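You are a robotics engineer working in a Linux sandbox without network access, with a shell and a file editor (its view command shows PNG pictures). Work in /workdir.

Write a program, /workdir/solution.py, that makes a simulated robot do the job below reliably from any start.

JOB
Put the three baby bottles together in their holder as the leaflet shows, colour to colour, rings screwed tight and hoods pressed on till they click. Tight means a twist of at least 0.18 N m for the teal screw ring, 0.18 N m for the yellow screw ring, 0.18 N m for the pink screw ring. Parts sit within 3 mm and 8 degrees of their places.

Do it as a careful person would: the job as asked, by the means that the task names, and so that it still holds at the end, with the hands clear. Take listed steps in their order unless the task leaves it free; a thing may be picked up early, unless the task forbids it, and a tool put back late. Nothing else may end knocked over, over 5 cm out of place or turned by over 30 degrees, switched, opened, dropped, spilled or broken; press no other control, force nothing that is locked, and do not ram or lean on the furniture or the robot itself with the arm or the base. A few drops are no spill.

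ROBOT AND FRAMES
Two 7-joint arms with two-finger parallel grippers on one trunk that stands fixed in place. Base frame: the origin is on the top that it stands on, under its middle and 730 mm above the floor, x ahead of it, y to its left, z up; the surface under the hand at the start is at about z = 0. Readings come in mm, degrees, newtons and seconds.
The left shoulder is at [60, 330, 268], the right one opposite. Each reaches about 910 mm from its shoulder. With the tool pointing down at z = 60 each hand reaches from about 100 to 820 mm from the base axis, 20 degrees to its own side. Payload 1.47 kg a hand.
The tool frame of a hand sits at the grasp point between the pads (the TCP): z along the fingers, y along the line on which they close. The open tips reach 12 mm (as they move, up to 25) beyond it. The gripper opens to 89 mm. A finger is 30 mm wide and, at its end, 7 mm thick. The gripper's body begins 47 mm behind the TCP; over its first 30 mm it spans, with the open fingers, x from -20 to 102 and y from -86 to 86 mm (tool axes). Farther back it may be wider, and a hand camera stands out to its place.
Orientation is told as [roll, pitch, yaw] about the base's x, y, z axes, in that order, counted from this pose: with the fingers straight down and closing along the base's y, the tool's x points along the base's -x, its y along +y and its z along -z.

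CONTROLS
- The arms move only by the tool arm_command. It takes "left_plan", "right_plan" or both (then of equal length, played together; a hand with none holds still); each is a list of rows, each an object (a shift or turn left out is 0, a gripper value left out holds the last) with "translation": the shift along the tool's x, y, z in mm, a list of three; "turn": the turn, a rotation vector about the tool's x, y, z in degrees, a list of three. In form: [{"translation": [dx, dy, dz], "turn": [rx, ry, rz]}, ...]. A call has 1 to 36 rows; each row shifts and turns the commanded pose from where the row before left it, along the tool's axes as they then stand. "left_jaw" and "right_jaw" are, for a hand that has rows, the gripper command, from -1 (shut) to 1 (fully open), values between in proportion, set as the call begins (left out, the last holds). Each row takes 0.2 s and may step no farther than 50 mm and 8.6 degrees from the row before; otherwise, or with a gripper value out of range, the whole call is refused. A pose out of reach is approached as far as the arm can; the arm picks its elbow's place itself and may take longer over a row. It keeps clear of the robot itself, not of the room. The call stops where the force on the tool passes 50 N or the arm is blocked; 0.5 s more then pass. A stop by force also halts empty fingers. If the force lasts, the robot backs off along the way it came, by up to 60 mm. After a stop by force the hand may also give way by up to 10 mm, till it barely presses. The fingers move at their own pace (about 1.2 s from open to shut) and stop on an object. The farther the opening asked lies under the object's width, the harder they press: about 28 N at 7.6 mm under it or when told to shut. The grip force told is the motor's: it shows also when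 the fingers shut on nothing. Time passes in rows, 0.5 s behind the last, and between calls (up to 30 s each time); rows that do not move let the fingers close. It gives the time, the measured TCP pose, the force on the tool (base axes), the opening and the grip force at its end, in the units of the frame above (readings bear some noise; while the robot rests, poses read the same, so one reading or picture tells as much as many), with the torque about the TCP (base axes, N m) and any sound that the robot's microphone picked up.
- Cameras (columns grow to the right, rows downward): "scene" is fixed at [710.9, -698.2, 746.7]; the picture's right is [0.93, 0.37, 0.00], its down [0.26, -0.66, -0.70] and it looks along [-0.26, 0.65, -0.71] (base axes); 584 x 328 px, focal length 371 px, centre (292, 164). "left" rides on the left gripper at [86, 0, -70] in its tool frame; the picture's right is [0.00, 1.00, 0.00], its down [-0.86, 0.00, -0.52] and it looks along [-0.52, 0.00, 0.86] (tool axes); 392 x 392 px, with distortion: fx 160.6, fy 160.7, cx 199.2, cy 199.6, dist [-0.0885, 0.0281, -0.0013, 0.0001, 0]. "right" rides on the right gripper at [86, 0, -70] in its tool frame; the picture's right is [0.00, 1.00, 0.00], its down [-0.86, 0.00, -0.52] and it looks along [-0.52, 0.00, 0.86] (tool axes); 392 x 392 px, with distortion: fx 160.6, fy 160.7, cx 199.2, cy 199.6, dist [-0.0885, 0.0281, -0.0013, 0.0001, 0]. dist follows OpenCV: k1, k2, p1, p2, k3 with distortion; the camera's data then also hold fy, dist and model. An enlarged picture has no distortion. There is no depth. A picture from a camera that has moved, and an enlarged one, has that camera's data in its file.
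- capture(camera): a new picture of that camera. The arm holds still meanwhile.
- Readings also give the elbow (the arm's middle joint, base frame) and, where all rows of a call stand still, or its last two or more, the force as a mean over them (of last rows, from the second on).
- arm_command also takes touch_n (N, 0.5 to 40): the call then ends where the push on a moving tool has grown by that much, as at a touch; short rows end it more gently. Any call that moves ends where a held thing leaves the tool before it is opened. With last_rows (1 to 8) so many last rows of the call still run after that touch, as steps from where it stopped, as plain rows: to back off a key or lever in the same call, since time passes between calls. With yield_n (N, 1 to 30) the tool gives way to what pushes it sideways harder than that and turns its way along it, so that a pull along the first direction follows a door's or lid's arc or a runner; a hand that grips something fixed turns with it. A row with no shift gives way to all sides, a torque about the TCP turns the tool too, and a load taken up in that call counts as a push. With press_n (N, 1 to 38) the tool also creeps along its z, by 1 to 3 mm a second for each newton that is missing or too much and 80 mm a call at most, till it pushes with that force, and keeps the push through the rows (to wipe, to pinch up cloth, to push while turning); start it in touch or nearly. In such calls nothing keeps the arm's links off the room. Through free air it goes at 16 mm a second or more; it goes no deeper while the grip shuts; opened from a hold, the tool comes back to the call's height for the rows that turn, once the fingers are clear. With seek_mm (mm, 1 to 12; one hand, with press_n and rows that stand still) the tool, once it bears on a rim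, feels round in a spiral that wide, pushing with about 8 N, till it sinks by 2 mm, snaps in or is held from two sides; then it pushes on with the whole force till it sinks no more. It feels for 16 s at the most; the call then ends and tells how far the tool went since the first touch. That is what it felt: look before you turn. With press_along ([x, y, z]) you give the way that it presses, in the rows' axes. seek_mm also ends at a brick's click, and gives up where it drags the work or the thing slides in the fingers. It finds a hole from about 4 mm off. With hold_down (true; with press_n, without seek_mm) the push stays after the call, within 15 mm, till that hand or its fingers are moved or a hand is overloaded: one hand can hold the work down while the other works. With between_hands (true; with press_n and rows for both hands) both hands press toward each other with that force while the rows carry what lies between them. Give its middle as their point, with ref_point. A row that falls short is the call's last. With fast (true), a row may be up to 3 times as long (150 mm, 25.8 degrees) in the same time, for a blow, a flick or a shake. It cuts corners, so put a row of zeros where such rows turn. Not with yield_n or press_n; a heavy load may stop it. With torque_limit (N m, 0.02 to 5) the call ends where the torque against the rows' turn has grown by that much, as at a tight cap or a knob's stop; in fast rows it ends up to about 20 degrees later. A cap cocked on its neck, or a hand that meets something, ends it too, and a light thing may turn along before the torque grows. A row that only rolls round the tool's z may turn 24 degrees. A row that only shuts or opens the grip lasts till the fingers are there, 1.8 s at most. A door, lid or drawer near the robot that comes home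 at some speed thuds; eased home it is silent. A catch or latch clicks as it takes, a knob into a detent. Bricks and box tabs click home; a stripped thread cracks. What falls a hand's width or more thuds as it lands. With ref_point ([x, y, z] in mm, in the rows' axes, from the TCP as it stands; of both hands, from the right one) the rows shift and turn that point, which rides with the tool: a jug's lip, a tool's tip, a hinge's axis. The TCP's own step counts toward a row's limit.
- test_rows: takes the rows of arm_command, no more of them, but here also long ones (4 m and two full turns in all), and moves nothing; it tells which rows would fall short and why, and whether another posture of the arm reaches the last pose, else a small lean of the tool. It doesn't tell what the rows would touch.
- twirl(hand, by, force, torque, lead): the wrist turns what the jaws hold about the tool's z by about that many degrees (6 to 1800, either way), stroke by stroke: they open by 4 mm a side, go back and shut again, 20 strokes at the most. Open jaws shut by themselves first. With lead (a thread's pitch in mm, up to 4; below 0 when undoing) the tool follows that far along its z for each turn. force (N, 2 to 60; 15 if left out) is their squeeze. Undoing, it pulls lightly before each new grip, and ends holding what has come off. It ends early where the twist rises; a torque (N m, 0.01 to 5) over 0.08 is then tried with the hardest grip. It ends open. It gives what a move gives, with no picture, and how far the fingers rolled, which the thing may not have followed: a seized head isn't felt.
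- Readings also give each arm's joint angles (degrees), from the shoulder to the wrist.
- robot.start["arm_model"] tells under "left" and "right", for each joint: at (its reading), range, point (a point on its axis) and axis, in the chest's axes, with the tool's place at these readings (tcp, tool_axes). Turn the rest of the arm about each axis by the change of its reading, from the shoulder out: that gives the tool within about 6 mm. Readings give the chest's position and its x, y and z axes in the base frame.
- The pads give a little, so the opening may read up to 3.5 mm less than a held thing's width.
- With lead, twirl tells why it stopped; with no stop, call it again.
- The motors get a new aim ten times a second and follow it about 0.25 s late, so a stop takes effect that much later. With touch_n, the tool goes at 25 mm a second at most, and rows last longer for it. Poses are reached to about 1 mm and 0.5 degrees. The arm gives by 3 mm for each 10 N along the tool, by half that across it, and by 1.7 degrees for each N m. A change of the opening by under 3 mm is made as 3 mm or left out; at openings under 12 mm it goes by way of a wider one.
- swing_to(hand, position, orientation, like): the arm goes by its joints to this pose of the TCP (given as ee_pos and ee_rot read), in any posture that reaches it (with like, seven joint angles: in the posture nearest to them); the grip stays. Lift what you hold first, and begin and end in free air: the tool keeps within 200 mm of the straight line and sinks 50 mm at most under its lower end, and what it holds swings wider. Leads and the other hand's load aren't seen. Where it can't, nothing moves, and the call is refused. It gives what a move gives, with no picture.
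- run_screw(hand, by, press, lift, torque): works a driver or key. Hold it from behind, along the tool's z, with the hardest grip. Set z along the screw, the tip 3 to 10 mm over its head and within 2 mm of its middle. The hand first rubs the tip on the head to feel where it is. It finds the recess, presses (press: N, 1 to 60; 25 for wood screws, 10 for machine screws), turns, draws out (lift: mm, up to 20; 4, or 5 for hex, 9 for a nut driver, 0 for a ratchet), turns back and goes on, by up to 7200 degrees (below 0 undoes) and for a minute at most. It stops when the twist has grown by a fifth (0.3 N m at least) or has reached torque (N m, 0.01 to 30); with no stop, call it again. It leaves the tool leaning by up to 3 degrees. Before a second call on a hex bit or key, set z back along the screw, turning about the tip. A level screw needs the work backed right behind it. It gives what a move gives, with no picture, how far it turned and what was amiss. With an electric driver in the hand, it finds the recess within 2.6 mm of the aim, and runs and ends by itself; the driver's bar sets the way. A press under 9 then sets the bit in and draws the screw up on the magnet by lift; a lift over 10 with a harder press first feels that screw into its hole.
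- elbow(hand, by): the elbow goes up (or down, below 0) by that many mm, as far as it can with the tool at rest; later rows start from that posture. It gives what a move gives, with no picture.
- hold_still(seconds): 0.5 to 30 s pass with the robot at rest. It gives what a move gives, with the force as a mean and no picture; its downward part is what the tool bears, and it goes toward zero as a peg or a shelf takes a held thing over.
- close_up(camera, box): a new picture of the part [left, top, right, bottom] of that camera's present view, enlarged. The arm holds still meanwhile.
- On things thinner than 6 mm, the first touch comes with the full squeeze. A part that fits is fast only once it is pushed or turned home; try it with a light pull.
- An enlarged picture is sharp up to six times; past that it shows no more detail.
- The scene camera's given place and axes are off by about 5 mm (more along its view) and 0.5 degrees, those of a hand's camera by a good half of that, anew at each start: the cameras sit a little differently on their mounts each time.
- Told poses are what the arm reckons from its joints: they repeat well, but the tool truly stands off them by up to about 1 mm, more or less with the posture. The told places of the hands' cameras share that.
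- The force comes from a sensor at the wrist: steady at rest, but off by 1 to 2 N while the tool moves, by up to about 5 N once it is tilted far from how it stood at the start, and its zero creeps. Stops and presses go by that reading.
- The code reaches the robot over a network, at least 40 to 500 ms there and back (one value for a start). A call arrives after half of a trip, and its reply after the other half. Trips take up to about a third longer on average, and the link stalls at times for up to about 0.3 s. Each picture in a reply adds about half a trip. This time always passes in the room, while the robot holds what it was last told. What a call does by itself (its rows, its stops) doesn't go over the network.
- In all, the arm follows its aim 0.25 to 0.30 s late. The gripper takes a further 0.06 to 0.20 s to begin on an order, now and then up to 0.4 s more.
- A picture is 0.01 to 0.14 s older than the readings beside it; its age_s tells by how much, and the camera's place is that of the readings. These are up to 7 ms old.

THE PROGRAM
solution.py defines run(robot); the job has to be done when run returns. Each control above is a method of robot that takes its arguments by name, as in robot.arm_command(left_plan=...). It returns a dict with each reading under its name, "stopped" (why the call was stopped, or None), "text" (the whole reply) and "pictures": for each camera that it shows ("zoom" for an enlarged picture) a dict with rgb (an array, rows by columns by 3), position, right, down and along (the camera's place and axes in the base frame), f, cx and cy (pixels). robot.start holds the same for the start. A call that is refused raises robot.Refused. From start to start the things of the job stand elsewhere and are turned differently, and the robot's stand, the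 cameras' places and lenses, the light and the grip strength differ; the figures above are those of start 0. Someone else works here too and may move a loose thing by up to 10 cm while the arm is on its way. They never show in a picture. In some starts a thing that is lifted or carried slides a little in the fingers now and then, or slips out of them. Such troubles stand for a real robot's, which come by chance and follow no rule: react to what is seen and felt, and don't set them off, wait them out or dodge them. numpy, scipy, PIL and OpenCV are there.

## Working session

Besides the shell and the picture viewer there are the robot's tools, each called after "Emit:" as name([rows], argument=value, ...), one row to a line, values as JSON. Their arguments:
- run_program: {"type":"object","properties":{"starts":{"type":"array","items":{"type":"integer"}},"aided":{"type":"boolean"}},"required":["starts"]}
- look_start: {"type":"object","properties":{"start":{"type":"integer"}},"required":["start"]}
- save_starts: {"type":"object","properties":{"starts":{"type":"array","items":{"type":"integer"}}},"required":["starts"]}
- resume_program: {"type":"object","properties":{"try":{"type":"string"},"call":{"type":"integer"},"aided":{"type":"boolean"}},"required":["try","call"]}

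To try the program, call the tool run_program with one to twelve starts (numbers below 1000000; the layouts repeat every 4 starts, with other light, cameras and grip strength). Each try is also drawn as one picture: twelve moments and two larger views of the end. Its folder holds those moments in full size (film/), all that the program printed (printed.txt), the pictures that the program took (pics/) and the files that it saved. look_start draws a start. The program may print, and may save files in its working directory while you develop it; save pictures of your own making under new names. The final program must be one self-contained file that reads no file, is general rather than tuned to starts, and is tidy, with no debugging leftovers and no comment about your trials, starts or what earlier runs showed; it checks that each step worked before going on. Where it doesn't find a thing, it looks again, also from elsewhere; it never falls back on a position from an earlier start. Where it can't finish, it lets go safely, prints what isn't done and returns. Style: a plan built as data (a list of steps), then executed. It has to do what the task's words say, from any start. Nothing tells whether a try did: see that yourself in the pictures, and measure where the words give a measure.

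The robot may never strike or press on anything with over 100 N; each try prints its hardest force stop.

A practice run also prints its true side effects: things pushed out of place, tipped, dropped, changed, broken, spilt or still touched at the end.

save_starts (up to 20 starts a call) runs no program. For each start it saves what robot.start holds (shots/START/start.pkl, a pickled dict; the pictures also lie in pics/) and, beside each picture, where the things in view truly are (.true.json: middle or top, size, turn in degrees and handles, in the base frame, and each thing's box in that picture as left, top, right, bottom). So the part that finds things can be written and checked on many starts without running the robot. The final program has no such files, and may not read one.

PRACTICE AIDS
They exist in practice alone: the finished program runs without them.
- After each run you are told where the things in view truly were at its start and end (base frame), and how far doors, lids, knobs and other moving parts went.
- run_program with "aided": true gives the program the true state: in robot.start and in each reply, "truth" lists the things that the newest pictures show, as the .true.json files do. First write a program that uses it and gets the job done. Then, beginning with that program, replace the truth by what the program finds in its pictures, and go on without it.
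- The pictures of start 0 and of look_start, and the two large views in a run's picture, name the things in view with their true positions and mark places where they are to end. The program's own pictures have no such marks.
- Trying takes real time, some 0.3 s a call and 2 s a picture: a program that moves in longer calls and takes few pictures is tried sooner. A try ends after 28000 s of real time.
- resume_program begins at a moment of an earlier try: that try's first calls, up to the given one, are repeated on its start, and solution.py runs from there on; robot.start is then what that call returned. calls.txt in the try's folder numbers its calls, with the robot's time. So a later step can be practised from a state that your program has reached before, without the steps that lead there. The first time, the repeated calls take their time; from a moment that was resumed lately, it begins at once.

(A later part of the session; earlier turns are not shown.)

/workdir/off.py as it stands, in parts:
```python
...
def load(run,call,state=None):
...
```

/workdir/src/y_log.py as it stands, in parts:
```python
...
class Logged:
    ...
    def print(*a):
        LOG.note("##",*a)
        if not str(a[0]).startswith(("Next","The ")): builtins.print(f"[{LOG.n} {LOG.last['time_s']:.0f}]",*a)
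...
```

```bash
cd /workdir; cat > lg.sh <<'E'
#!/bin/bash
# lg.sh run from to
awk -v a=$2 -v b=$3 '{ if ($1+0>0) n=$1+0; if (n>=a && n<=b) print }' runs/$1/log.txt | grep -v -E "^[0-9]+ (close_up|capture) *(left|right|scene)? *$" | sed 's/arm_c //; s/ J\[[^]]*\]//; s/ M\[[^]]*\]//; s/plan: //; s/stopped in row//; s/the force on the tool.*/TOUCH/; s/; the commanded.*//; s/ want .*//' | cut -c1-${4:-170}
E
cat > ev.sh <<'E'
#!/bin/bash
# ev.sh run from to : events and fits only
awk -v a=$2 -v b=$3 '{ if ($1+0>0) n=$1+0; if (n>=a && n<=b && ($0 ~ /^(##|   )/ || $0 ~ /left the tool|thud|REFUSED/)) print n, $0 }' runs/$1/log.txt | sed 's/arm_c //; s/ J\[[^]]*\]//; s/ M\[[^]]*\]//; s/plan: //; s/; the commanded[^.]*//; s/   */ /g; s/fit_//' | cut -c1-${4:-190}
E
chmod +x ev.sh; ./ev.sh 031_start4 68 160;  ./ev.sh 031_start4 418 505
```

```text
69 held bottle pink m 2.11 at [382.6, -252.1, 106.2] tilt 0 az 133 err [0.5, 0.1, 0.2] true tilt 0 yaw 90.0
71 71 [105] r swing p[423.5,-193.2,204.4] r[0.1,0.1,-44.3] F[-3.3,7.7,0.0] w42.8 g0.1 want [40,14,-1,103,1,63,-96] stopped (right hand): the held thing left the tool
71 ## Trouble: the right hand stopped: stopped (right hand): the held thing left the tool.
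76 resting vent teal m 2.40 at [492.4, -253.5, 9.1] tilt 0 az 109 err [0.4, -0.5, -0.4] true tilt 0 yaw 90.0
76 resting vent yellow m 2.31 at [491.4, -338.5, 9.0] tilt 0 az 115 err [-0.6, -0.5, -0.5] true tilt 0 yaw 90.0
76 scan for 1 found 1 ['bottle pink [359.0, -301.0, 35.0] tilt 90 m 0.90']
79 fallen bottle pink m 2.19 at [385.2, -260.8, 34.6] tilt 89 az -123 err [1.2, -0.2, 0.2] true tilt 90 yaw 147.0
79 ## Next: stand the pink bottle in its hole.
82 resting bottle pink m 2.09 at [384.3, -261.3, 33.7] tilt 88 az -123 err [0.3, -0.5, 0.2] true tilt 90 yaw 147.0
85 resting bottle pink m 2.31 at [384.4, -260.6, 34.0] tilt 89 az -123 err [0.3, 0.2, -0.1] true tilt 90 yaw 147.0
87 87 [132] r {3} p[345.0,-322.1,144.2] r[0.0,55.0,-123.1] F[0.4,3.6,0.4] w42.8 g0.1 stopped in row 3 (right hand): the held thing left the tool
87 ## Trouble: the right hand stopped: stopped in row 3 (right hand): the held thing left the tool.
92 resting vent teal m 2.55 at [492.7, -254.4, 9.2] tilt 0 az 173 err [0.7, -1.4, -0.3] true tilt 0 yaw 90.0
92 resting vent yellow m 2.80 at [491.7, -339.0, 9.1] tilt 0 az 130 err [-0.3, -1.0, -0.4] true tilt 0 yaw 90.0
92 resting vent pink m 2.67 at [490.9, -423.8, 9.0] tilt 0 az 162 err [-0.1, -0.8, -0.5] true tilt 0 yaw 90.0
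92 scan for 1 found 1 ['bottle pink [328.0, -294.0, 35.0] tilt 90 m 0.88']
94 fallen bottle pink m 2.30 at [355.3, -254.0, 34.4] tilt 90 az -124 err [0.5, -0.7, -0.2] true tilt 90 yaw 146.0
94 ## Next: stand the pink bottle in its hole.
96 resting bottle pink m 1.96 at [355.4, -254.2, 33.8] tilt 89 az -124 err [0.5, -0.9, -0.7] true tilt 90 yaw 146.0
99 resting bottle pink m 2.17 at [355.3, -254.2, 34.0] tilt 90 az -124 err [0.3, -0.9, -0.9] true tilt 90 yaw 146.0
102 held bottle pink m 2.00 at [355.7, -255.0, 73.4] tilt 90 az -124 err [0.8, -0.8, -1.5] true tilt 90 yaw 146.0
112 fallen bottle pink m 2.17 at [597.8, -33.4, 34.4] tilt 89 az -120 err [0.9, 0.0, 0.1] true tilt 90 yaw 150.0
112 ## Next: stand the pink bottle in its hole.
114 resting bottle pink m 2.78 at [597.3, -33.6, 34.5] tilt 89 az -120 err [0.5, -0.3, 0.3] true tilt 90 yaw 150.0
117 resting bottle pink m 0.85 at [600.1, -43.3, 32.6] tilt 87 az -124 err [0.6, -8.3, 0.4] true tilt 90 yaw 150.0
117 ## Trouble: the pink bottle is not where it was.
122 resting vent teal m 1.91 at [492.1, -253.0, 9.2] tilt 0 az 106 err [0.1, -0.0, -0.3] true tilt 0 yaw 90.0
122 scan for 1 found 1 ['bottle pink [573.0, -75.0, 35.0] tilt 90 m 1.05']
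124 fallen bottle pink m 2.42 at [597.9, -33.4, 34.4] tilt 89 az -120 err [0.8, 0.1, -0.1] true tilt 90 yaw 150.0
124 ## Next: stand the pink bottle in its hole.
127 resting bottle pink m 2.75 at [597.6, -33.8, 34.9] tilt 89 az -120 err [0.8, -0.4, 0.7] true tilt 90 yaw 150.0
130 resting bottle pink m 0.96 at [599.0, -32.4, 28.5] tilt 84 az -120 err [1.9, 1.3, -1.8] true tilt 90 yaw 150.0
130 ## Trouble: the pink bottle is not where it was.
134 resting vent teal m 2.59 at [492.6, -252.8, 9.3] tilt 0 az 95 err [0.6, 0.2, -0.2] true tilt 0 yaw 90.0
134 scan for 1 found 1 ['bottle pink [574.0, -76.0, 35.0] tilt 90 m 1.01']
137 fallen bottle pink m 2.50 at [598.2, -33.4, 34.9] tilt 89 az -120 err [1.2, -0.0, 0.4] true tilt 90 yaw 150.0
137 ## Next: stand the pink bottle in its hole.
140 resting bottle pink m 2.75 at [597.8, -33.7, 34.6] tilt 89 az -120 err [1.0, -0.4, 0.4] true tilt 90 yaw 150.0
143 resting bottle pink m 0.93 at [589.5, -36.6, 32.2] tilt 86 az -117 err [-5.1, -4.4, 0.2] true tilt 90 yaw 150.0
143 ## Trouble: the pink bottle is not where it was.
147 scan for 1 found 1 ['bottle pink [574.0, -77.0, 35.0] tilt 90 m 1.00']
149 fallen bottle pink m 2.27 at [597.4, -33.7, 34.0] tilt 88 az -119 err [0.9, -0.6, 0.3] true tilt 90 yaw 150.0
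149 ## Next: stand the pink bottle in its hole.
151 resting bottle pink m 2.78 at [597.5, -33.6, 34.6] tilt 89 az -120 err [0.7, -0.2, 0.5] true tilt 90 yaw 150.0
154 resting bottle pink m 1.01 at [598.8, -33.5, 27.6] tilt 84 az -120 err [1.8, 0.3, -2.0] true tilt 90 yaw 150.0
157 held bottle pink m 1.55 at [597.9, -34.4, 76.3] tilt 91 az -120 err [0.1, -0.1, -0.4] true tilt 90 yaw 150.0
420 420 [648] r {1,jaw: 37} p[438.9,-38.3,148.2] r[0.1,-0.1,-30.2] F[-0.8,-0.7,1.8] w35.2 g0.0 stopped in row 1 (right hand): the held thing left the tool
420 ## Trouble: the right hand stopped: stopped in row 1 (right hand): the held thing left the tool.
422 ## Next: screw the yellow ring down.
424 resting ring yellow m 1.94 at [438.5, -37.7, 101.7] tilt 0 az 161 err [0.5, 0.3, -0.8] true tilt 0 yaw -120.0
439 seated ring yellow m 2.08 at [439.0, -37.3, 99.1] tilt 0 az -124 err [1.0, -0.3, -1.4] true tilt 0 yaw 120.0
439 ## Next: tighten the yellow ring.
446 resting ring yellow m 1.88 at [438.8, -36.4, 99.2] tilt 0 az 38 err [0.8, 0.6, -1.3] true tilt 0 yaw 120.0
455 ## The yellow ring took a twist of 0.30 N m.
455 ## Next: set the pink ring on.
458 resting ring pink m 2.38 at [451.7, 262.1, 9.1] tilt 0 az -78 err [0.7, 0.1, -0.4] true tilt 0 yaw 0.0
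461 resting ring pink m 2.26 at [452.1, 261.9, 8.9] tilt 0 az -82 err [1.1, -0.1, -0.6] true tilt 0 yaw 0.0
464 held ring pink m 2.17 at [451.9, 261.9, 86.7] tilt 0 az -34 err [0.9, -0.1, -0.8] true tilt 0 yaw 0.0
465 465 [723] l swing p[418.5,101.1,208.7] r[-0.8,0.4,122.8] F[0.2,-0.7,0.0] w36.8 g0.1 stopped (left hand): the held thing left the tool
465 ## Trouble: the left hand stopped: stopped (left hand): the held thing left the tool.
471 resting hood teal m 2.61 at [541.4, 175.8, 8.8] tilt 0 az -132 err [1.4, -0.2, -0.2] true tilt 0 yaw 0.0
471 scan for 1 found 1 ['ring pink [346.0, 358.0, 20.0] tilt 0 m 1.03']
473 fallen ring pink m 2.47 at [345.8, 359.3, 9.0] tilt 0 az -91 err [0.8, 0.3, -0.5] true tilt 0 yaw 113.0
473 ## Next: set the pink ring on.
475 resting ring pink m 2.42 at [345.8, 359.1, 9.0] tilt 0 az -126 err [0.8, 0.1, -0.5] true tilt 0 yaw 113.0
478 resting ring pink m 2.22 at [346.1, 359.0, 8.9] tilt 0 az -89 err [1.1, -0.0, -0.6] true tilt 0 yaw 113.0
481 held ring pink m 2.12 at [346.0, 359.5, 47.5] tilt 1 az -13 err [1.1, 0.4, -1.0] true tilt 0 yaw 113.0
483 resting nipple pink m 2.02 at [440.9, 49.2, 114.5] tilt 0 az -177 err [0.9, 0.2, -1.0] true tilt 0 yaw 13.0
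485 held ring pink m 2.07 at [440.8, 49.3, 174.9] tilt 0 az 103 err [0.8, 0.4, -0.6] true tilt 0 yaw 68.0
491 seated ring pink m 2.06 at [441.0, 49.2, 105.6] tilt 0 az -65 err [1.0, 0.2, -0.9] true tilt 0 yaw 68.0
491 ## Next: screw the pink ring down.
494 resting ring pink m 1.79 at [440.4, 49.2, 105.6] tilt 0 az 170 err [0.4, 0.2, -0.9] true tilt 0 yaw 68.0
```

```bash
cd /workdir; ./lg.sh 031_start4 79 112 150; echo ...; ./lg.sh 031_start4 149 192 150; echo ...;  ./lg.sh 031_start4 408 423 150
```

```text
   fit_fallen bottle pink m 2.19 at [385.2, -260.8, 34.6] tilt 89 az -123 err [1.2, -0.2, 0.2] true tilt 90 yaw 147.0
## Next: stand the pink bottle in its hole.
80 [121] l swing  p[563.2,144.0,334.4] r[-0.8,-1.8,91.1] F[0.0,0.1,0.3] w88.8 g0.0  
81 [123] r swing  p[346.4,-321.1,135.5] r[0.4,54.9,-122.5] F[0.1,3.3,0.3] w58.8 g0.0  
   fit_resting bottle pink m 2.09 at [384.3, -261.3, 33.7] tilt 88 az -123 err [0.3, -0.5, 0.2] true tilt 90 yaw 147.0
83 [125] r {1,jaw: 70} p[345.7,-322.3,136.5] r[0.3,54.9,-122.6] F[0.1,3.1,0.2] w69.6 g0.0  
84 [129] r {9,touch_n: 5} p[345.2,-322.6,46.6] r[0.3,55.0,-122.6] F[0.3,3.3,0.1] w69.6 g0.0  
   fit_resting bottle pink m 2.31 at [384.4, -260.6, 34.0] tilt 89 az -123 err [0.3, 0.2, -0.1] true tilt 90 yaw 147.0
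86 [131] r {1,jaw: 43} p[345.1,-322.6,46.6] r[0.3,54.9,-122.6] F[0.5,3.4,0.2] w52.0 g23.0  
87 [132] r {3} p[345.0,-322.1,144.2] r[0.0,55.0,-123.1] F[0.4,3.6,0.4] w42.8 g0.1  3 (right hand): the held thing left the tool
## Trouble: the right hand stopped:  3 (right hand): the held thing left the tool
88 [134] r {4} p[345.1,-322.1,144.2] r[0.0,55.0,-123.1] F[0.3,3.5,0.5] w42.8 g0.1  
89 [135] r {1,jaw: 59} p[345.1,-322.1,144.1] r[0.0,55.0,-123.1] F[0.4,3.6,0.4] w58.8 g0.1  
90 [139] r swing  p[378.9,-311.9,300.6] r[0.1,-0.1,149.9] F[0.0,-0.3,-0.3] w58.8 g0.0  
   fit_resting vent teal m 2.55 at [492.7, -254.4, 9.2] tilt 0 az 173 err [0.7, -1.4, -0.3] true tilt 0 yaw 90.0
   fit_resting vent yellow m 2.80 at [491.7, -339.0, 9.1] tilt 0 az 130 err [-0.3, -1.0, -0.4] true tilt 0 yaw 90.0
   fit_resting vent pink m 2.67 at [490.9, -423.8, 9.0] tilt 0 az 162 err [-0.1, -0.8, -0.5] true tilt 0 yaw 90.0
   scan for 1 found 1 ['bottle pink [328.0, -294.0, 35.0] tilt 90 m 0.88']
93 [143] r swing  p[323.4,-310.0,170.4] r[-0.1,-0.2,-105.1] F[0.1,-0.3,0.3] w58.8 g0.1  
   fit_fallen bottle pink m 2.30 at [355.3, -254.0, 34.4] tilt 90 az -124 err [0.5, -0.7, -0.2] true tilt 90 yaw 146.0
## Next: stand the pink bottle in its hole.
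95 [148] r swing  p[294.5,-344.2,133.2] r[-0.3,0.0,-124.2] F[-0.6,0.4,0.5] w58.8 g0.2  
   fit_resting bottle pink m 1.96 at [355.4, -254.2, 33.8] tilt 89 az -124 err [0.5, -0.9, -0.7] true tilt 90 yaw 146.0
97 [150] r {2,jaw: 70} p[324.6,-300.8,132.7] r[-0.1,0.0,-124.1] F[-0.4,-0.1,0.4] w69.6 g0.0  
98 [154] r {8,touch_n: 5} p[323.6,-301.7,53.4] r[-0.1,0.0,-124.1] F[-0.5,0.0,0.4] w69.6 g0.1  
   fit_resting bottle pink m 2.17 at [355.3, -254.2, 34.0] tilt 90 az -124 err [0.3, -0.9, -0.9] true tilt 90 yaw 146.0
100 [156] r {1,jaw: 43} p[323.7,-301.7,53.7] r[-0.1,0.1,-124.1] F[-0.3,0.0,0.4] w50.4 g19.0  
101 [157] r {1} p[323.8,-302.0,94.1] r[-0.1,0.1,-124.1] F[-0.1,0.0,0.0] w50.4 g18.9  
   fit_held bottle pink m 2.00 at [355.7, -255.0, 73.4] tilt 90 az -124 err [0.8, -0.8, -1.5] true tilt 90 yaw 146.0
103 [159] r swing  p[323.3,-301.8,170.5] r[-0.1,0.1,-124.1] F[-0.1,-0.3,-0.4] w50.4 g18.8  
104 [162] r swing  p[543.4,-128.8,111.1] r[-0.1,0.2,-119.9] F[-0.2,-0.2,-0.2] w50.4 g18.8  
105 [163] r {2} p[569.4,-83.9,111.8] r[0.0,0.2,-119.9] F[-0.2,-0.3,-0.2] w50.4 g19.2  
106 [166] r {3,touch_n: 4} p[570.0,-83.6,81.5] r[-0.1,0.2,-119.9] F[-0.3,0.2,-0.6] w50.4 g19.2  
107 [169] r {13,touch_n: 3} p[569.9,-82.9,54.0] r[-0.1,0.2,-119.9] F[-0.4,-0.1,0.4] w50.4 g19.1  12 (right hand): TOUCH
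108 [170] r {1,jaw: 70} p[569.9,-82.9,53.9] r[-0.1,0.2,-119.9] F[-0.1,0.0,0.1] w69.6 g0.1  
109 [172] r {2} p[569.8,-83.7,108.9] r[-0.1,0.2,-119.9] F[-0.1,-0.4,0.2] w69.6 g0.1  
110 [174] r swing  p[568.2,-488.6,369.2] r[9.7,-2.1,-162.5] F[-0.2,-0.7,0.0] w69.6 g0.1  
111 [176] l swing  p[585.8,-63.4,169.8] r[0.1,-0.1,45.1] F[0.3,-0.4,0.1] w88.8 g0.0  
   fit_fallen bottle pink m 2.17 at [597.8, -33.4, 34.4] tilt 89 az -120 err [0.9, 0.0, 0.1] true tilt 90 yaw 150.0
## Next: stand the pink bottle in its hole.
...
   fit_fallen bottle pink m 2.27 at [597.4, -33.7, 34.0] tilt 88 az -119 err [0.9, -0.6, 0.3] true tilt 90 yaw 150.0
## Next: stand the pink bottle in its hole.
150 [247] l swing  p[602.0,-25.5,138.5] r[-0.2,-35.0,60.8] F[-0.4,-0.1,-0.7] w70.0 g0.0  
   fit_resting bottle pink m 2.78 at [597.5, -33.6, 34.6] tilt 89 az -120 err [0.7, -0.2, 0.5] true tilt 90 yaw 150.0
152 [248] l {2,jaw: 70} p[564.2,-92.1,139.0] r[0.2,-35.1,60.2] F[-0.2,0.1,-0.2] w70.0 g0.1  
153 [252] l {9,touch_n: 5} p[563.3,-92.7,50.9] r[0.3,-35.1,60.1] F[-0.2,0.0,-0.1] w70.0 g0.1  
   fit_resting bottle pink m 1.01 at [598.8, -33.5, 27.6] tilt 84 az -120 err [1.8, 0.3, -2.0] true tilt 90 yaw 150.0
155 [255] l {1,jaw: 43} p[563.3,-92.8,51.3] r[0.2,-35.1,60.1] F[-0.5,-0.1,-0.2] w50.8 g21.5  
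156 [256] l {1} p[562.5,-92.1,89.2] r[0.5,-35.1,60.0] F[-0.5,0.4,-1.6] w50.8 g21.7  
   fit_held bottle pink m 1.55 at [597.9, -34.4, 76.3] tilt 91 az -120 err [0.1, -0.1, -0.4] true tilt 90 yaw 150.0
158 [258] l swing  p[563.0,-91.7,170.3] r[0.2,-35.0,60.1] F[-0.7,-0.3,-0.8] w50.8 g22.1  
159 [261] l swing  p[579.9,17.4,170.2] r[-0.5,55.1,59.8] F[0.6,-0.2,0.1] w50.8 g21.9  
160 [262] l swing  p[579.8,17.0,133.4] r[-0.4,55.1,59.7] F[0.4,-0.2,0.0] w50.8 g21.7  
161 [263] l {1} p[579.6,17.1,133.0] r[-0.3,55.0,59.8] F[0.5,-0.4,0.0] w50.8 g21.5  
162 [265] l {4,touch_n: 4} p[578.8,16.7,103.2] r[-0.3,55.1,59.8] F[0.6,0.0,0.3] w50.8 g21.3  
163 [268] l {13,touch_n: 3} p[579.5,16.6,77.5] r[-0.2,55.1,59.9] F[0.5,-0.2,0.8] w50.8 g21.3  11 (left hand): TOUCH
164 [269] l {1,jaw: 70} p[579.4,16.5,77.5] r[-0.2,55.1,59.9] F[0.7,-0.5,0.2] w70.0 g0.0  
165 [270] l {2} p[579.7,17.1,157.0] r[-0.3,55.0,59.8] F[0.6,-0.4,0.4] w70.0 g0.0  
166 [272] l swing  p[564.7,513.5,332.5] r[0.0,-0.7,100.1] F[0.3,-0.3,0.1] w70.0 g0.1  
167 [275] r swing  p[575.4,-14.8,169.9] r[0.1,-0.1,-90.1] F[-0.4,-0.6,0.0] w69.6 g0.0  
   fit_fallen bottle pink m 2.37 at [571.8, 2.2, 9.1] tilt 0 az -164 err [0.8, 0.2, 0.1] true tilt 0 yaw 169.0
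## Next: stand the pink bottle in its hole.
169 [279] r swing  p[432.8,-340.1,374.7] r[-6.9,7.5,-117.8] F[-0.3,0.1,0.8] w69.6 g0.1  
170 [282] l swing  p[585.9,53.5,152.3] r[0.2,0.0,74.9] F[-0.1,-0.2,0.0] w70.0 g0.1  
   fit_resting bottle pink m 2.28 at [571.9, 1.8, 9.0] tilt 0 az 143 err [0.9, -0.2, 0.0] true tilt 0 yaw 169.0
172 [284] l {2,jaw: 70} p[571.5,2.2,152.3] r[0.2,0.0,74.9] F[0.2,-0.2,0.1] w70.0 g0.0  
173 [287] l {7,touch_n: 5} p[572.0,2.1,84.5] r[0.2,0.0,74.9] F[0.1,-0.2,0.3] w70.0 g0.1  
   fit_resting bottle pink m 2.30 at [571.7, 1.6, 8.9] tilt 0 az -172 err [0.7, -0.4, -0.1] true tilt 0 yaw 169.0
175 [290] l {1,jaw: 43} p[572.0,2.1,84.9] r[0.1,0.0,74.9] F[0.2,-0.1,0.4] w51.6 g27.0  
176 [291] l {2} p[571.3,2.7,148.7] r[0.2,0.0,74.9] F[0.2,-0.4,-0.4] w51.6 g26.9  
   fit_held bottle pink m 2.27 at [572.0, 2.4, 73.2] tilt 0 az -66 err [1.0, 0.2, 0.1] true tilt 0 yaw 169.0
178 [294] l swing  p[453.5,96.9,208.9] r[0.1,0.0,74.9] F[0.1,-0.2,-0.2] w51.6 g27.8  
   fit_resting hole pink m 1.95 at [440.6, 48.6, 43.0] tilt 0 az -70 err [1.6, 0.6, 0.0] true tilt 0 yaw 90.0
180 [296] l {2} p[440.0,50.0,208.2] r[0.2,0.0,74.9] F[0.2,-0.1,-0.2] w51.6 g27.3  
   fit_held bottle pink m 2.15 at [440.7, 49.3, 132.1] tilt 0 az -49 err [0.8, -0.8, 0.1] true tilt 0 yaw 169.0
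182 [297] l {1} p[440.3,49.9,209.2] r[0.1,0.0,74.9] F[0.1,-0.3,-0.5] w51.6 g27.4  
183 [301] l {9,touch_n: 5} p[439.1,50.0,124.9] r[0.2,0.0,74.9] F[0.2,-0.2,0.0] w51.6 g27.6  
184 [302] l {1} p[439.7,49.3,125.3] r[0.1,0.0,74.9] F[-0.1,-0.1,-0.3] w51.6 g27.3  
185 [305] l {13,touch_n: 3} p[440.3,49.0,90.9] r[0.1,0.0,74.9] F[-0.4,-0.2,0.9] w51.6 g26.9  13 (left hand): TOUCH
186 [307] l {1,jaw: 70} p[440.3,48.9,90.9] r[0.2,0.0,74.9] F[-0.1,-0.4,0.0] w69.6 g0.0  
187 [308] l {2} p[439.6,49.8,160.9] r[0.1,0.1,74.9] F[0.3,-0.1,0.1] w69.6 g0.0  
   fit_seated bottle pink m 2.00 at [440.8, 48.3, 15.1] tilt 0 az 76 err [0.8, -0.7, 0.1] true tilt 0 yaw 169.0
## Next: put a vent into the teal bottle.
189 [311] r swing  p[492.4,-304.7,123.6] r[0.1,0.0,-90.2] F[-0.4,-0.4,-0.1] w69.6 g0.1  
   fit_resting vent teal m 2.52 at [492.9, -252.8, 9.3] tilt 0 az 92 err [0.9, 0.2, -0.2] true tilt 0 yaw 90.0
191 [313] r {2,jaw: 56} p[493.0,-253.1,123.4] r[0.1,-0.1,-90.1] F[-0.6,-0.7,0.0] w55.6 g0.1  
192 [314] r {4,touch_n: 5} p[492.9,-253.0,93.2] r[0.0,0.0,-90.0] F[-0.7,-0.6,0.3] w55.6 g0.1  
...
408 [622] r {1,jaw: 37} p[438.2,-38.2,144.1] r[0.0,0.1,-29.9] F[-0.6,-0.1,0.8] w47.2 g24.9  
409 [624] r {4} p[438.5,-38.1,143.9] r[0.1,-0.1,-29.9] F[-2.1,-1.4,11.6] w47.2 g24.6  
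410 [628] r {16} p[438.7,-37.6,142.2] r[-0.1,-0.3,90.2] F[-1.7,0.5,10.9] w47.2 g24.9  
411 [628] r {1} p[437.9,-38.5,143.3] r[0.0,0.1,90.1] F[-0.3,-0.3,-0.3] w47.2 g24.7  
412 [630] r {1,jaw: 64} p[437.9,-38.2,143.7] r[0.1,0.1,90.1] F[-0.4,-0.2,-0.1] w64.0 g0.1  
413 [634] r {16} p[437.8,-38.4,143.8] r[0.2,0.1,-30.0] F[-0.8,-0.3,-0.3] w64.0 g0.1  
414 [635] r {1,jaw: 37} p[437.9,-38.5,144.5] r[0.3,0.1,-30.1] F[-0.7,0.3,1.3] w46.4 g22.7  
415 [637] r {4} p[438.1,-38.4,144.3] r[0.4,0.0,-30.1] F[-1.7,-1.0,11.9] w46.4 g23.1  
416 [640] r {16} p[438.6,-37.5,142.4] r[-0.1,-0.2,90.0] F[-0.9,-0.6,10.8] w46.4 g23.0  
417 [641] r {1} p[438.1,-38.2,144.5] r[0.1,0.1,90.0] F[-0.7,-0.3,-0.1] w46.4 g22.9  
418 [643] r {1,jaw: 64} p[438.5,-38.3,144.2] r[0.0,0.0,90.0] F[-0.5,0.0,-0.4] w64.4 g0.1  
419 [647] r {16} p[438.2,-37.9,144.5] r[0.2,0.0,-29.9] F[-0.2,-0.2,-0.3] w64.4 g0.0  
420 [648] r {1,jaw: 37} p[438.9,-38.3,148.2] r[0.1,-0.1,-30.2] F[-0.8,-0.7,1.8] w35.2 g0.0  1 (right hand): the held thing left the tool
## Trouble: the right hand stopped:  1 (right hand): the held thing left the tool
421 [650] r {1,jaw: 51} p[438.8,-38.3,147.9] r[0.2,-0.1,-30.2] F[-0.5,-0.3,-0.1] w51.6 g0.1  
422 [651] r {2} p[438.9,-37.9,217.8] r[0.3,-0.1,-30.1] F[-0.4,0.0,-0.6] w51.6 g0.3  
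## Next: screw the yellow ring down.
423 [652] r swing  p[482.8,-64.4,200.1] r[-0.1,0.0,-30.0] F[-0.3,-0.3,-0.3] w51.6 g0.0  
```

```bash
cd /workdir; ./ev.sh 031_start5 130 300 170 | grep -v -E "resting (ring|hood|vent) .* m (1\.[5-9]|2\.)"; ./lg.sh 031_start5 266 272 150;  ./lg.sh 031_start5 279 285 150
```

```text
132 resting bottle yellow m 1.95 at [431.5, 16.6, 14.9] tilt 0 az 38 err [-0.5, -0.4, -0.1] true tilt 0 yaw 140.0
134 held vent yellow m 2.05 at [432.4, 15.2, 139.7] tilt 0 az 131 err [-0.7, 0.3, -0.8] true tilt 1 yaw 106.0
136 136 [201] r {8,touch_n: 5} p[432.2,15.8,183.2] r[-0.3,0.4,-119.9] F[0.1,-0.1,0.6] w30.8 g0.0 stopped in row 5 (right hand): the held thing left the tool
136 ## Trouble: the right hand stopped: stopped in row 5 (right hand): the held thing left the tool.
143 resting bottle teal m 1.57 at [431.3, -69.2, 15.0] tilt 0 az -164 err [-0.7, -0.2, 0.0] true tilt 0 yaw 76.0
143 resting bottle yellow m 1.03 at [431.3, 16.4, 15.0] tilt 0 az 137 err [-0.7, -0.6, 0.0] true tilt 0 yaw 140.0
143 resting bottle pink m 1.48 at [430.5, 102.3, 15.1] tilt 0 az 144 err [-0.5, -0.7, 0.1] true tilt 0 yaw 90.0
145 seated vent yellow m 1.76 at [447.2, 17.0, 54.3] tilt 13 az -178 err [-1.1, -0.2, -2.0] true tilt 14 yaw 113.0
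145 ## Next: put a vent into the yellow bottle.
153 held vent yellow m 0.57 at [435.2, 11.1, 151.7] tilt 3 az 123 err [-6.8, -3.3, -0.9] true tilt 15 yaw 113.0
155 resting bottle yellow m 1.74 at [430.2, 17.0, 14.9] tilt 0 az -86 err [-0.8, -0.0, -0.1] true tilt 0 yaw 138.0
157 held vent yellow m 0.60 at [432.2, 12.7, 144.7] tilt 2 az -55 err [-2.3, -9.1, 4.2] true tilt 14 yaw 128.0
157 ## Trouble: the vent for the yellow bottle has shifted in the fingers.
160 ## Next: put a vent into the yellow bottle.
161 held vent yellow m 0.54 at [430.3, 14.8, 180.0] tilt 1 az -58 err [-5.4, -6.6, -0.5] true tilt 14 yaw 128.0
171 fallen vent yellow m 1.73 at [583.3, -158.4, 13.2] tilt 75 az 100 err [-1.1, 0.5, -0.2] true tilt 75 yaw 132.0
171 ## Next: put a vent into the yellow bottle.
174 resting vent yellow m 1.39 at [583.8, -158.4, 13.0] tilt 75 az 100 err [-0.9, 0.4, -0.1] true tilt 75 yaw 132.0
180 held vent yellow m 1.64 at [583.6, -159.9, 103.3] tilt 75 az 100 err [-0.2, -1.1, -1.9] true tilt 75 yaw 132.0
184 resting bottle yellow m 1.68 at [430.4, 17.1, 14.8] tilt 0 az -153 err [-0.6, 0.1, -0.2] true tilt 0 yaw 138.0
186 held vent yellow m 1.86 at [429.8, 17.0, 139.2] tilt 1 az -112 err [-0.3, 0.6, -1.3] true tilt 1 yaw 84.0
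190 190 [286] l {7,touch_n: 3} p[430.2,9.3,143.8] r[0.1,-19.1,75.2] F[0.2,-0.3,0.9] w28.4 g1.4 stopped in row 5 (left hand): the held thing left the tool
190 ## Trouble: the left hand stopped: stopped in row 5 (left hand): the held thing left the tool.
197 resting bottle teal m 1.59 at [431.1, -68.7, 15.0] tilt 0 az -19 err [-0.9, 0.3, 0.0] true tilt 0 yaw 76.0
197 resting bottle yellow m 0.64 at [430.1, 18.0, 15.1] tilt 0 az 140 err [-0.9, 0.0, 0.1] true tilt 0 yaw 139.0
197 resting bottle pink m 1.35 at [429.6, 102.7, 15.2] tilt 0 az 49 err [-1.4, -0.3, 0.2] true tilt 0 yaw 90.0
200 seated vent yellow m 2.21 at [430.7, 17.5, 50.5] tilt 1 az 143 err [-0.7, -0.2, -1.0] true tilt 0 yaw 79.0
200 ## Next: put a vent into the pink bottle.
208 held vent pink m 1.86 at [489.3, -367.4, 84.6] tilt 1 az 114 err [-0.9, 0.9, 0.1] true tilt 1 yaw 91.0
210 resting bottle pink m 1.98 at [429.9, 102.6, 14.9] tilt 0 az -125 err [-1.1, -0.4, -0.1] true tilt 0 yaw 90.0
212 held vent pink m 1.93 at [430.6, 101.9, 137.4] tilt 1 az 144 err [-0.8, -0.7, -1.1] true tilt 0 yaw 166.0
218 seated vent pink m 2.25 at [430.4, 102.6, 50.7] tilt 0 az 135 err [-0.7, -0.3, -0.8] true tilt 0 yaw 166.0
218 ## Next: set a nipple on the teal bottle.
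221 resting nipple teal m 1.78 at [353.9, 231.1, 9.2] tilt 0 az 114 err [-0.1, -0.9, -0.3] true tilt 0 yaw 91.0
224 resting nipple teal m 2.47 at [354.8, 230.6, 9.3] tilt 0 az 126 err [0.8, -1.4, -0.2] true tilt 0 yaw 91.0
227 held nipple teal m 2.43 at [353.4, 231.0, 76.6] tilt 0 az 135 err [0.3, -0.9, -0.9] true tilt 0 yaw 92.0
233 held nipple teal m 2.29 at [431.8, -69.1, 139.1] tilt 0 az -26 err [0.8, -1.1, -0.4] true tilt 0 yaw 77.0
239 seated nipple teal m 2.17 at [431.7, -69.0, 115.1] tilt 0 az 103 err [-0.3, -1.0, -0.4] true tilt 0 yaw 77.0
239 ## Next: set a nipple on the yellow bottle.
241 resting nipple yellow m 1.86 at [352.9, 316.9, 9.2] tilt 0 az 131 err [-0.1, -0.1, -0.3] true tilt 0 yaw 91.0
244 resting nipple yellow m 2.56 at [353.5, 317.6, 9.2] tilt 0 az 108 err [0.5, 0.6, -0.3] true tilt 0 yaw 91.0
247 held nipple yellow m 2.36 at [352.1, 316.9, 76.7] tilt 1 az -131 err [-1.2, -0.5, -1.8] true tilt 0 yaw 91.0
251 held nipple yellow m 2.44 at [430.5, 16.0, 174.9] tilt 1 az 151 err [-0.7, 0.2, -1.6] true tilt 1 yaw 16.0
257 seated nipple yellow m 2.09 at [430.6, 17.6, 115.4] tilt 0 az 58 err [-0.3, -0.3, -0.1] true tilt 0 yaw 18.0
257 ## Next: set a nipple on the pink bottle.
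259 resting nipple pink m 0.00 at [353.8, 397.0, 9.1] tilt 0 az -4 err [3.8, 60.0, -0.4] true tilt 0 yaw 81.0
259 ## Trouble: the nipple for the pink bottle is not where it was.
264 scan for 1 found 1 ['nipple pink [352.0, 333.0, 28.0] tilt 180 m 0.90']
266 fallen nipple pink m 1.63 at [348.9, 337.1, 9.1] tilt 0 az 19 err [-1.1, 0.1, -0.4] true tilt 0 yaw 81.0
266 ## Next: set a nipple on the pink bottle.
268 resting nipple pink m 1.70 at [349.4, 337.6, 9.2] tilt 0 az 22 err [-0.6, 0.6, -0.3] true tilt 0 yaw 81.0
271 resting nipple pink m 2.53 at [350.2, 337.7, 9.2] tilt 0 az 20 err [0.2, 0.7, -0.3] true tilt 0 yaw 81.0
272 ## Trouble: the fingers did not shut on the nipple for the pink bottle.
277 resting ring teal m 1.38 at [436.3, 401.3, 9.4] tilt 0 az -111 err [-0.7, -0.7, -0.1] true tilt 0 yaw 1.0
277 resting ring yellow m 1.31 at [438.3, 233.3, 9.1] tilt 0 az -17 err [-0.7, 1.3, -0.4] true tilt 0 yaw 1.0
277 resting ring pink m 1.34 at [437.2, 317.4, 9.4] tilt 0 az -131 err [-0.8, 0.4, -0.1] true tilt 0 yaw 1.0
277 scan for 1 found 1 ['nipple pink [338.0, 335.0, 28.0] tilt 180 m 0.86']
279 fallen nipple pink m 1.46 at [349.1, 337.4, 9.1] tilt 0 az -79 err [-0.9, -0.6, -0.4] true tilt 0 yaw 82.0
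279 ## Next: set a nipple on the pink bottle.
281 resting nipple pink m 1.77 at [349.3, 337.2, 9.2] tilt 0 az -57 err [-0.7, -0.8, -0.3] true tilt 0 yaw 82.0
284 resting nipple pink m 2.49 at [350.2, 336.6, 9.2] tilt 0 az -67 err [0.2, -1.4, -0.3] true tilt 0 yaw 82.0
285 ## Trouble: the fingers did not shut on the nipple for the pink bottle.
290 resting ring yellow m 1.37 at [438.1, 233.0, 9.3] tilt 0 az 41 err [-0.9, 1.0, -0.2] true tilt 0 yaw 1.0
290 scan for 1 found 1 ['nipple pink [350.0, 347.0, 28.0] tilt 180 m 0.86']
292 fallen nipple pink m 1.41 at [347.5, 337.0, 9.1] tilt 0 az -115 err [-1.5, -0.0, -0.4] true tilt 0 yaw 82.0
292 ## Next: set a nipple on the pink bottle.
294 resting nipple pink m 1.68 at [347.4, 336.5, 9.2] tilt 0 az -106 err [-1.6, -0.5, -0.3] true tilt 0 yaw 82.0
297 resting nipple pink m 2.60 at [347.4, 335.7, 9.2] tilt 0 az -122 err [-1.6, -1.3, -0.3] true tilt 0 yaw 82.0
300 held nipple pink m 2.41 at [346.2, 335.7, 59.9] tilt 0 az 176 err [-0.9, -1.3, 0.4] true tilt 0 yaw 84.0
   fit_fallen nipple pink m 1.63 at [348.9, 337.1, 9.1] tilt 0 az 19 err [-1.1, 0.1, -0.4] true tilt 0 yaw 81.0
## Next: set a nipple on the pink bottle.
267 [396] l swing  p[303.7,310.8,95.4] r[-0.3,0.1,-150.1] F[-0.3,-0.1,0.0] w66.5 g0.0  
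   fit_resting nipple pink m 1.70 at [349.4, 337.6, 9.2] tilt 0 az 22 err [-0.6, 0.6, -0.3] true tilt 0 yaw 81.0
269 [397] l {2,jaw: 50} p[349.6,337.6,94.9] r[-0.2,-0.1,-150.1] F[-0.1,0.0,-0.2] w50.3 g0.1  
270 [400] l {6,touch_n: 5} p[349.1,337.5,40.0] r[-0.2,0.1,-150.1] F[-0.3,0.1,-0.1] w50.3 g0.0  
   fit_resting nipple pink m 2.53 at [350.2, 337.7, 9.2] tilt 0 az 20 err [0.2, 0.7, -0.3] true tilt 0 yaw 81.0
272 [402] l {1,jaw: 22} p[349.2,337.4,40.4] r[-0.2,0.1,-150.1] F[-1.5,-0.3,3.4] w18.9 g17.3  
## Trouble: the fingers did not shut on the nipple for the pink bottle.
   fit_fallen nipple pink m 1.46 at [349.1, 337.4, 9.1] tilt 0 az -79 err [-0.9, -0.6, -0.4] true tilt 0 yaw 82.0
## Next: set a nipple on the pink bottle.
280 [418] l swing  p[304.3,363.5,94.5] r[-0.1,0.2,149.7] F[-0.4,0.0,-0.1] w50.3 g0.0  
   fit_resting nipple pink m 1.77 at [349.3, 337.2, 9.2] tilt 0 az -57 err [-0.7, -0.8, -0.3] true tilt 0 yaw 82.0
282 [421] l {2,jaw: 50} p[348.6,337.7,94.9] r[0.0,0.1,149.8] F[-0.3,-0.3,-0.3] w50.3 g0.1  
283 [424] l {6,touch_n: 5} p[348.7,337.3,39.8] r[-0.1,0.1,149.8] F[-0.3,0.0,-0.3] w50.3 g0.1  
   fit_resting nipple pink m 2.49 at [350.2, 336.6, 9.2] tilt 0 az -67 err [0.2, -1.4, -0.3] true tilt 0 yaw 82.0
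285 [427] l {1,jaw: 22} p[349.0,337.4,40.3] r[-0.1,0.1,149.8] F[-1.4,0.2,4.2] w18.9 g18.0  
## Trouble: the fingers did not shut on the nipple for the pink bottle.
```

```bash
cd /workdir; for j in 22 31 42 43; do echo "jaw $j:" $(cat runs/031_start*/log.txt runs/028_start2/log.txt | grep -E "jaw: $j\}" | sed -E 's/.* w([0-9.]+) g([0-9.]+) .*/\1\/\2/' | sort -n | tr '\n' ' '); done; ./ev.sh 031_start7 181 215 150 | grep -v -E "resting (ring|hood|vent|bottle|nipple) .* m (1\.[5-9]|2\.)";  ./ev.sh 031_start7 416 445 150 | grep -v -E "resting (ring|hood|vent|bottle|nipple) .* m (1\.[5-9]|2\.)"; ./ev.sh 031_start11 286 375 150 | grep -v -E "resting (ring|hood|vent|bottle|nipple) .* m (1\.[5-9]|2\.)"; ./ev.sh 031_start6 140 160 150 | grep -v -E "resting (ring|hood|vent|bottle|nipple) .* m (1\.[5-9]|2\.)" | head -14
```

```text
jaw 22: 18.9/17.3 18.9/18.0 23.0/5.6 23.1/5.2 23.6/4.3 23.6/5.1 23.7/4.4 23.7/5.0 23.9/4.1 23.9/4.4 24.0/4.2 24.0/4.3 24.0/4.5 24.0/4.7 24.0/5.5 24.0/5.7 24.4/5.2 24.4/5.6 24.4/5.7 24.4/5.9 24.4/5.9 24.4/6.0 24.4/6.1 24.4/6.1
jaw 31: 38.3/26.4 38.4/25.6 38.4/26.2 38.4/26.5 38.7/26.0 38.7/26.1 38.7/26.4 38.7/26.9 38.8/21.0 38.8/25.5 38.8/26.2 38.8/26.2 38.8/26.2 38.9/26.0 39.0/27.0 39.1/26.9 39.2/21.1 39.2/21.2 39.2/27.1 39.3/20.3 39.3/20.8 39.3/21.5 39.3/21.6 39.3/26.9 39.6/21.0 39.6/21.4
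jaw 42: 47.4/19.9 47.6/16.6 48.3/25.3 48.3/25.7 48.4/15.9 48.6/25.2 48.6/25.3 48.6/25.8 48.7/25.2 48.7/25.3 48.7/25.3 48.8/25.8 48.8/25.8 48.9/25.1 48.9/25.5 48.9/25.6 49.6/19.7 49.6/20.2 49.7/19.6 49.7/20.1 50.1/17.1
jaw 43: 49.9/27.1 50.0/27.5 50.3/26.9 50.4/16.5 50.4/17.3 50.4/17.4 50.4/19.0 50.4/19.5 50.4/26.8 50.6/27.0 50.8/21.5 51.6/27.0 51.8/22.1 51.8/22.2 51.8/22.4 51.8/22.6 51.8/23.3 51.9/22.5 51.9/23.1 51.9/23.2 51.9/23.7 52.0/22.2 52.0/22.3 52.0/22.4 52.0/22.7 52.0/22.9 52.0/23.0 52.1/22.4 52.1/22.7
183 183 [271] l {2} p[373.3,430.0,108.0] r[-0.1,0.1,-150.1] F[0.1,-0.1,-0.2] w21.8 g0.1 stopped in row 2 (left hand): the held thing left the tool
183 ## Trouble: the left hand stopped: stopped in row 2 (left hand): the held thing left the tool.
190 resting ring yellow m 1.26 at [456.3, 345.1, 9.0] tilt 0 az -9 err [0.3, 1.1, -0.5] true tilt 0 yaw -1.0
190 scan for 1 found 1 ['nipple yellow [385.0, 423.0, 28.0] tilt 180 m 0.89']
192 fallen nipple yellow m 1.45 at [377.0, 429.4, 9.1] tilt 0 az 78 err [1.0, -0.6, -0.4] true tilt 0 yaw 84.0
192 ## Next: set a nipple on the yellow bottle.
200 held nipple yellow m 2.42 at [377.6, 428.6, 76.9] tilt 1 az -153 err [1.2, 0.4, -0.6] true tilt 0 yaw 86.0
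204 held nipple yellow m 2.45 at [445.0, 129.2, 174.8] tilt 0 az 140 err [0.9, 0.3, -0.7] true tilt 1 yaw 26.0
210 seated nipple yellow m 2.10 at [443.4, 128.3, 115.4] tilt 0 az 54 err [1.4, -0.7, -0.1] true tilt 0 yaw 25.0
210 ## Next: set a nipple on the pink bottle.
418 418 [668] l {16} p[446.5,214.2,147.6] r[0.0,-0.1,-116.0] F[0.0,0.1,1.6] w37.1 g0.3 stopped in row 2 (left hand): the held thing left the tool
418 ## Trouble: the left hand stopped: stopped in row 2 (left hand): the held thing left the tool.
420 ## Next: screw the pink ring down.
422 resting ring pink m 1.12 at [447.7, 215.0, 102.6] tilt 0 az 56 err [0.7, 0.0, 0.1] true tilt 0 yaw 157.0
437 seated ring pink m 1.74 at [447.0, 214.8, 100.1] tilt 1 az -146 err [0.8, -0.3, -0.4] true tilt 0 yaw 46.0
437 ## Next: tighten the pink ring.
444 resting ring pink m 1.26 at [447.2, 215.4, 100.2] tilt 0 az 26 err [1.2, 0.4, -0.3] true tilt 0 yaw 46.0
287 held ring yellow m 1.84 at [457.2, 344.3, 182.4] tilt 0 az -67 err [0.2, 0.2, -0.1] true tilt 0 yaw -1.0
288 288 [400] l swing p[482.7,185.0,213.5] r[-0.2,0.0,53.9] F[-0.2,-0.9,0.4] w36.8 g0.1 want [20,-3,1,123,0,60,-114] stopped (left hand): the held thi
288 ## Trouble: the left hand stopped: stopped (left hand): the held thing left the tool.
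297 resting bottle teal m 0.10 at [441.0, 44.9, 14.9] tilt 0 az 83 
300 seated ring yellow m 0.02 at [449.8, 125.5, 98.5] tilt 0 az -20 
304 resting hood teal m 3.01 at [546.1, 342.6, 9.1] tilt 0 az 48 
304 scan for 1 found 1 ['ring yellow [549.0, 165.0, 20.0] tilt 180 m 0.99']
306 fallen ring yellow m 2.46 at [548.9, 165.6, 30.1] tilt 180 az -5 
306 ## Next: set the yellow ring on.
314 held ring yellow m 2.41 at [548.2, 166.4, 204.9] tilt 180 az -156 err [0.2, 0.4, 0.4] true tilt 180 yaw -119.0
323 fallen ring yellow m 2.10 at [593.5, 237.4, 36.3] tilt 90 az 90 err [0.5, -0.1, 1.3] true tilt 90 yaw 0.0
323 ## Next: set the yellow ring on.
332 held ring yellow m 1.21 at [592.5, 237.2, 113.1] tilt 89 az 89 err [0.6, 0.7, 0.3] true tilt 90 yaw 1.0
343 fallen ring yellow m 2.26 at [395.4, -131.0, 9.1] tilt 0 az 19 err [0.4, 0.0, -0.4] true tilt 0 yaw 54.0
343 ## Next: set the yellow ring on.
352 held ring yellow m 2.03 at [396.9, -131.4, 85.1] tilt 1 az 12 err [1.0, 0.6, -0.4] true tilt 0 yaw 54.0
357 held ring yellow m 1.96 at [443.8, 129.8, 175.1] tilt 0 az 120 err [0.8, 0.9, -0.4] true tilt 1 yaw 99.0
366 seated ring yellow m 1.87 at [444.2, 131.3, 106.5] tilt 1 az 20 err [0.3, 0.3, -0.0] true tilt 0 yaw 99.0
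366 ## Next: screw the yellow ring down.
140 held vent pink m 2.43 at [715.3, -300.0, 85.1] tilt 0 az -7 err [1.4, -0.0, -0.4] true tilt 1 yaw 135.0
142 142 [179] r swing p[460.6,-41.4,223.0] r[-0.5,24.9,173.3] F[-3.7,2.5,-0.5] w30.9 g0.0 want [60,-18,0,141,-29,48,78] stopped (right hand): the held
142 ## Trouble: the right hand stopped: stopped (right hand): the held thing left the tool.
152 seated vent pink m 0.00 at [345.8, -3.7, 47.9] tilt 1 az -145 err [-58.8, 60.8, -3.6] true tilt 0 yaw -150.0
156 scan for 1 found 1 ['vent pink [354.0, 124.0, 22.0] tilt 76 m 0.69']
158 fallen vent pink m 1.95 at [382.4, 142.0, 13.6] tilt 75 az -147 err [0.1, 0.6, 0.3] true tilt 75 yaw -115.0
158 ## Next: put a vent into the pink bottle.
158 ## Trouble: neither hand can bring the vent for the pink bottle to its place.
159 ## Next: put a vent into the pink bottle.
159 ## Trouble: neither hand can bring the vent for the pink bottle to its place.
159 ## Next: put a vent into the pink bottle.
159 ## Trouble: neither hand can bring the vent for the pink bottle to its place.
159 ## Next: put a vent into the pink bottle.
159 ## Trouble: neither hand can bring the vent for the pink bottle to its place.
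```

```bash
cd /workdir; python3 - <<'E'
import json,glob
seen={}
for f in glob.glob("shots/[0-3]/pics/*.true.json")+glob.glob("runs/031_start6/pics/*.true.json")[:400]:
    for t in json.load(open(f))["things"]:
        seen.setdefault(t["name"],{k:v for k,v in t.items() if k in("size","centre","yaw")})
for k,v in seen.items(): print(k,v)
E
ls runs/031_start6/pics | tail -8; ls runs/031_start6/film
```

```text
bottle holder {'centre': [443.0, 129.0, 26.0], 'size': [260.0, 88.0, 34.0], 'yaw': 89.0}
teal vented bottle {'centre': [383.0, -170.0, 57.0], 'size': [52.0, 52.0, 96.0], 'yaw': 89.0}
vent tube {'centre': [494.0, -87.0, 43.0], 'size': [41.0, 41.0, 67.0], 'yaw': 89.0}
bottle nipple {'centre': [371.0, 345.0, 29.0], 'size': [41.0, 41.0, 39.0], 'yaw': 89.0}
yellow vented bottle {'centre': [382.0, -255.0, 57.0], 'size': [52.0, 52.0, 96.0], 'yaw': 89.0}
pink vented bottle {'centre': [384.0, -85.0, 57.0], 'size': [52.0, 52.0, 96.0], 'yaw': 89.0}
teal screw ring {'centre': [459.0, 514.0, 20.0], 'size': [53.0, 53.0, 21.0], 'yaw': -1.0}
teal bottle hood {'centre': [546.0, 343.0, 33.0], 'size': [54.0, 54.0, 48.0], 'yaw': -1.0}
yellow screw ring {'centre': [456.0, 344.0, 20.0], 'size': [53.0, 53.0, 21.0], 'yaw': -1.0}
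yellow bottle hood {'centre': [548.0, 428.0, 33.0], 'size': [54.0, 54.0, 48.0], 'yaw': -1.0}
pink screw ring {'centre': [458.0, 429.0, 20.0], 'size': [53.0, 53.0, 21.0], 'yaw': -1.0}
pink bottle hood {'centre': [549.0, 513.0, 33.0], 'size': [54.0, 54.0, 48.0], 'yaw': -1.0}
179_zoom.json
179_zoom.png
182_zoom.json
182_zoom.png
183_left.json
183_left.png
185_zoom.json
185_zoom.png
00_0s.png
01_20s.png
02_33s.png
03_54s.png
04_72s.png
05_83s.png
06_103s.png
07_116s.png
08_139s.png
09_164s.png
10_186s.png
11_208s.png
```

```bash
cd /workdir; python3 - <<'E'
from PIL import Image
import glob
fs=sorted(glob.glob("runs/031_start6/pics/*.png")); print([f[-12:] for f in fs[-12:]])
ims=[Image.open(f).convert("RGB") for f in (fs[5],fs[-3],fs[-2],fs[-1])]
o=Image.new("RGB",(392*4,392))
for i,m in enumerate(ims): o.paste(m.resize((392,392)),(392*i,0))
o.save("/tmp/m.png")
E
```

```text
['146_zoom.png', '148_zoom.png', '155_zoom.png', '158_zoom.png', '161_zoom.png', '165_zoom.png', '172_zoom.png', '175_zoom.png', '179_zoom.png', '182_zoom.png', '183_left.png', '185_zoom.png']
```

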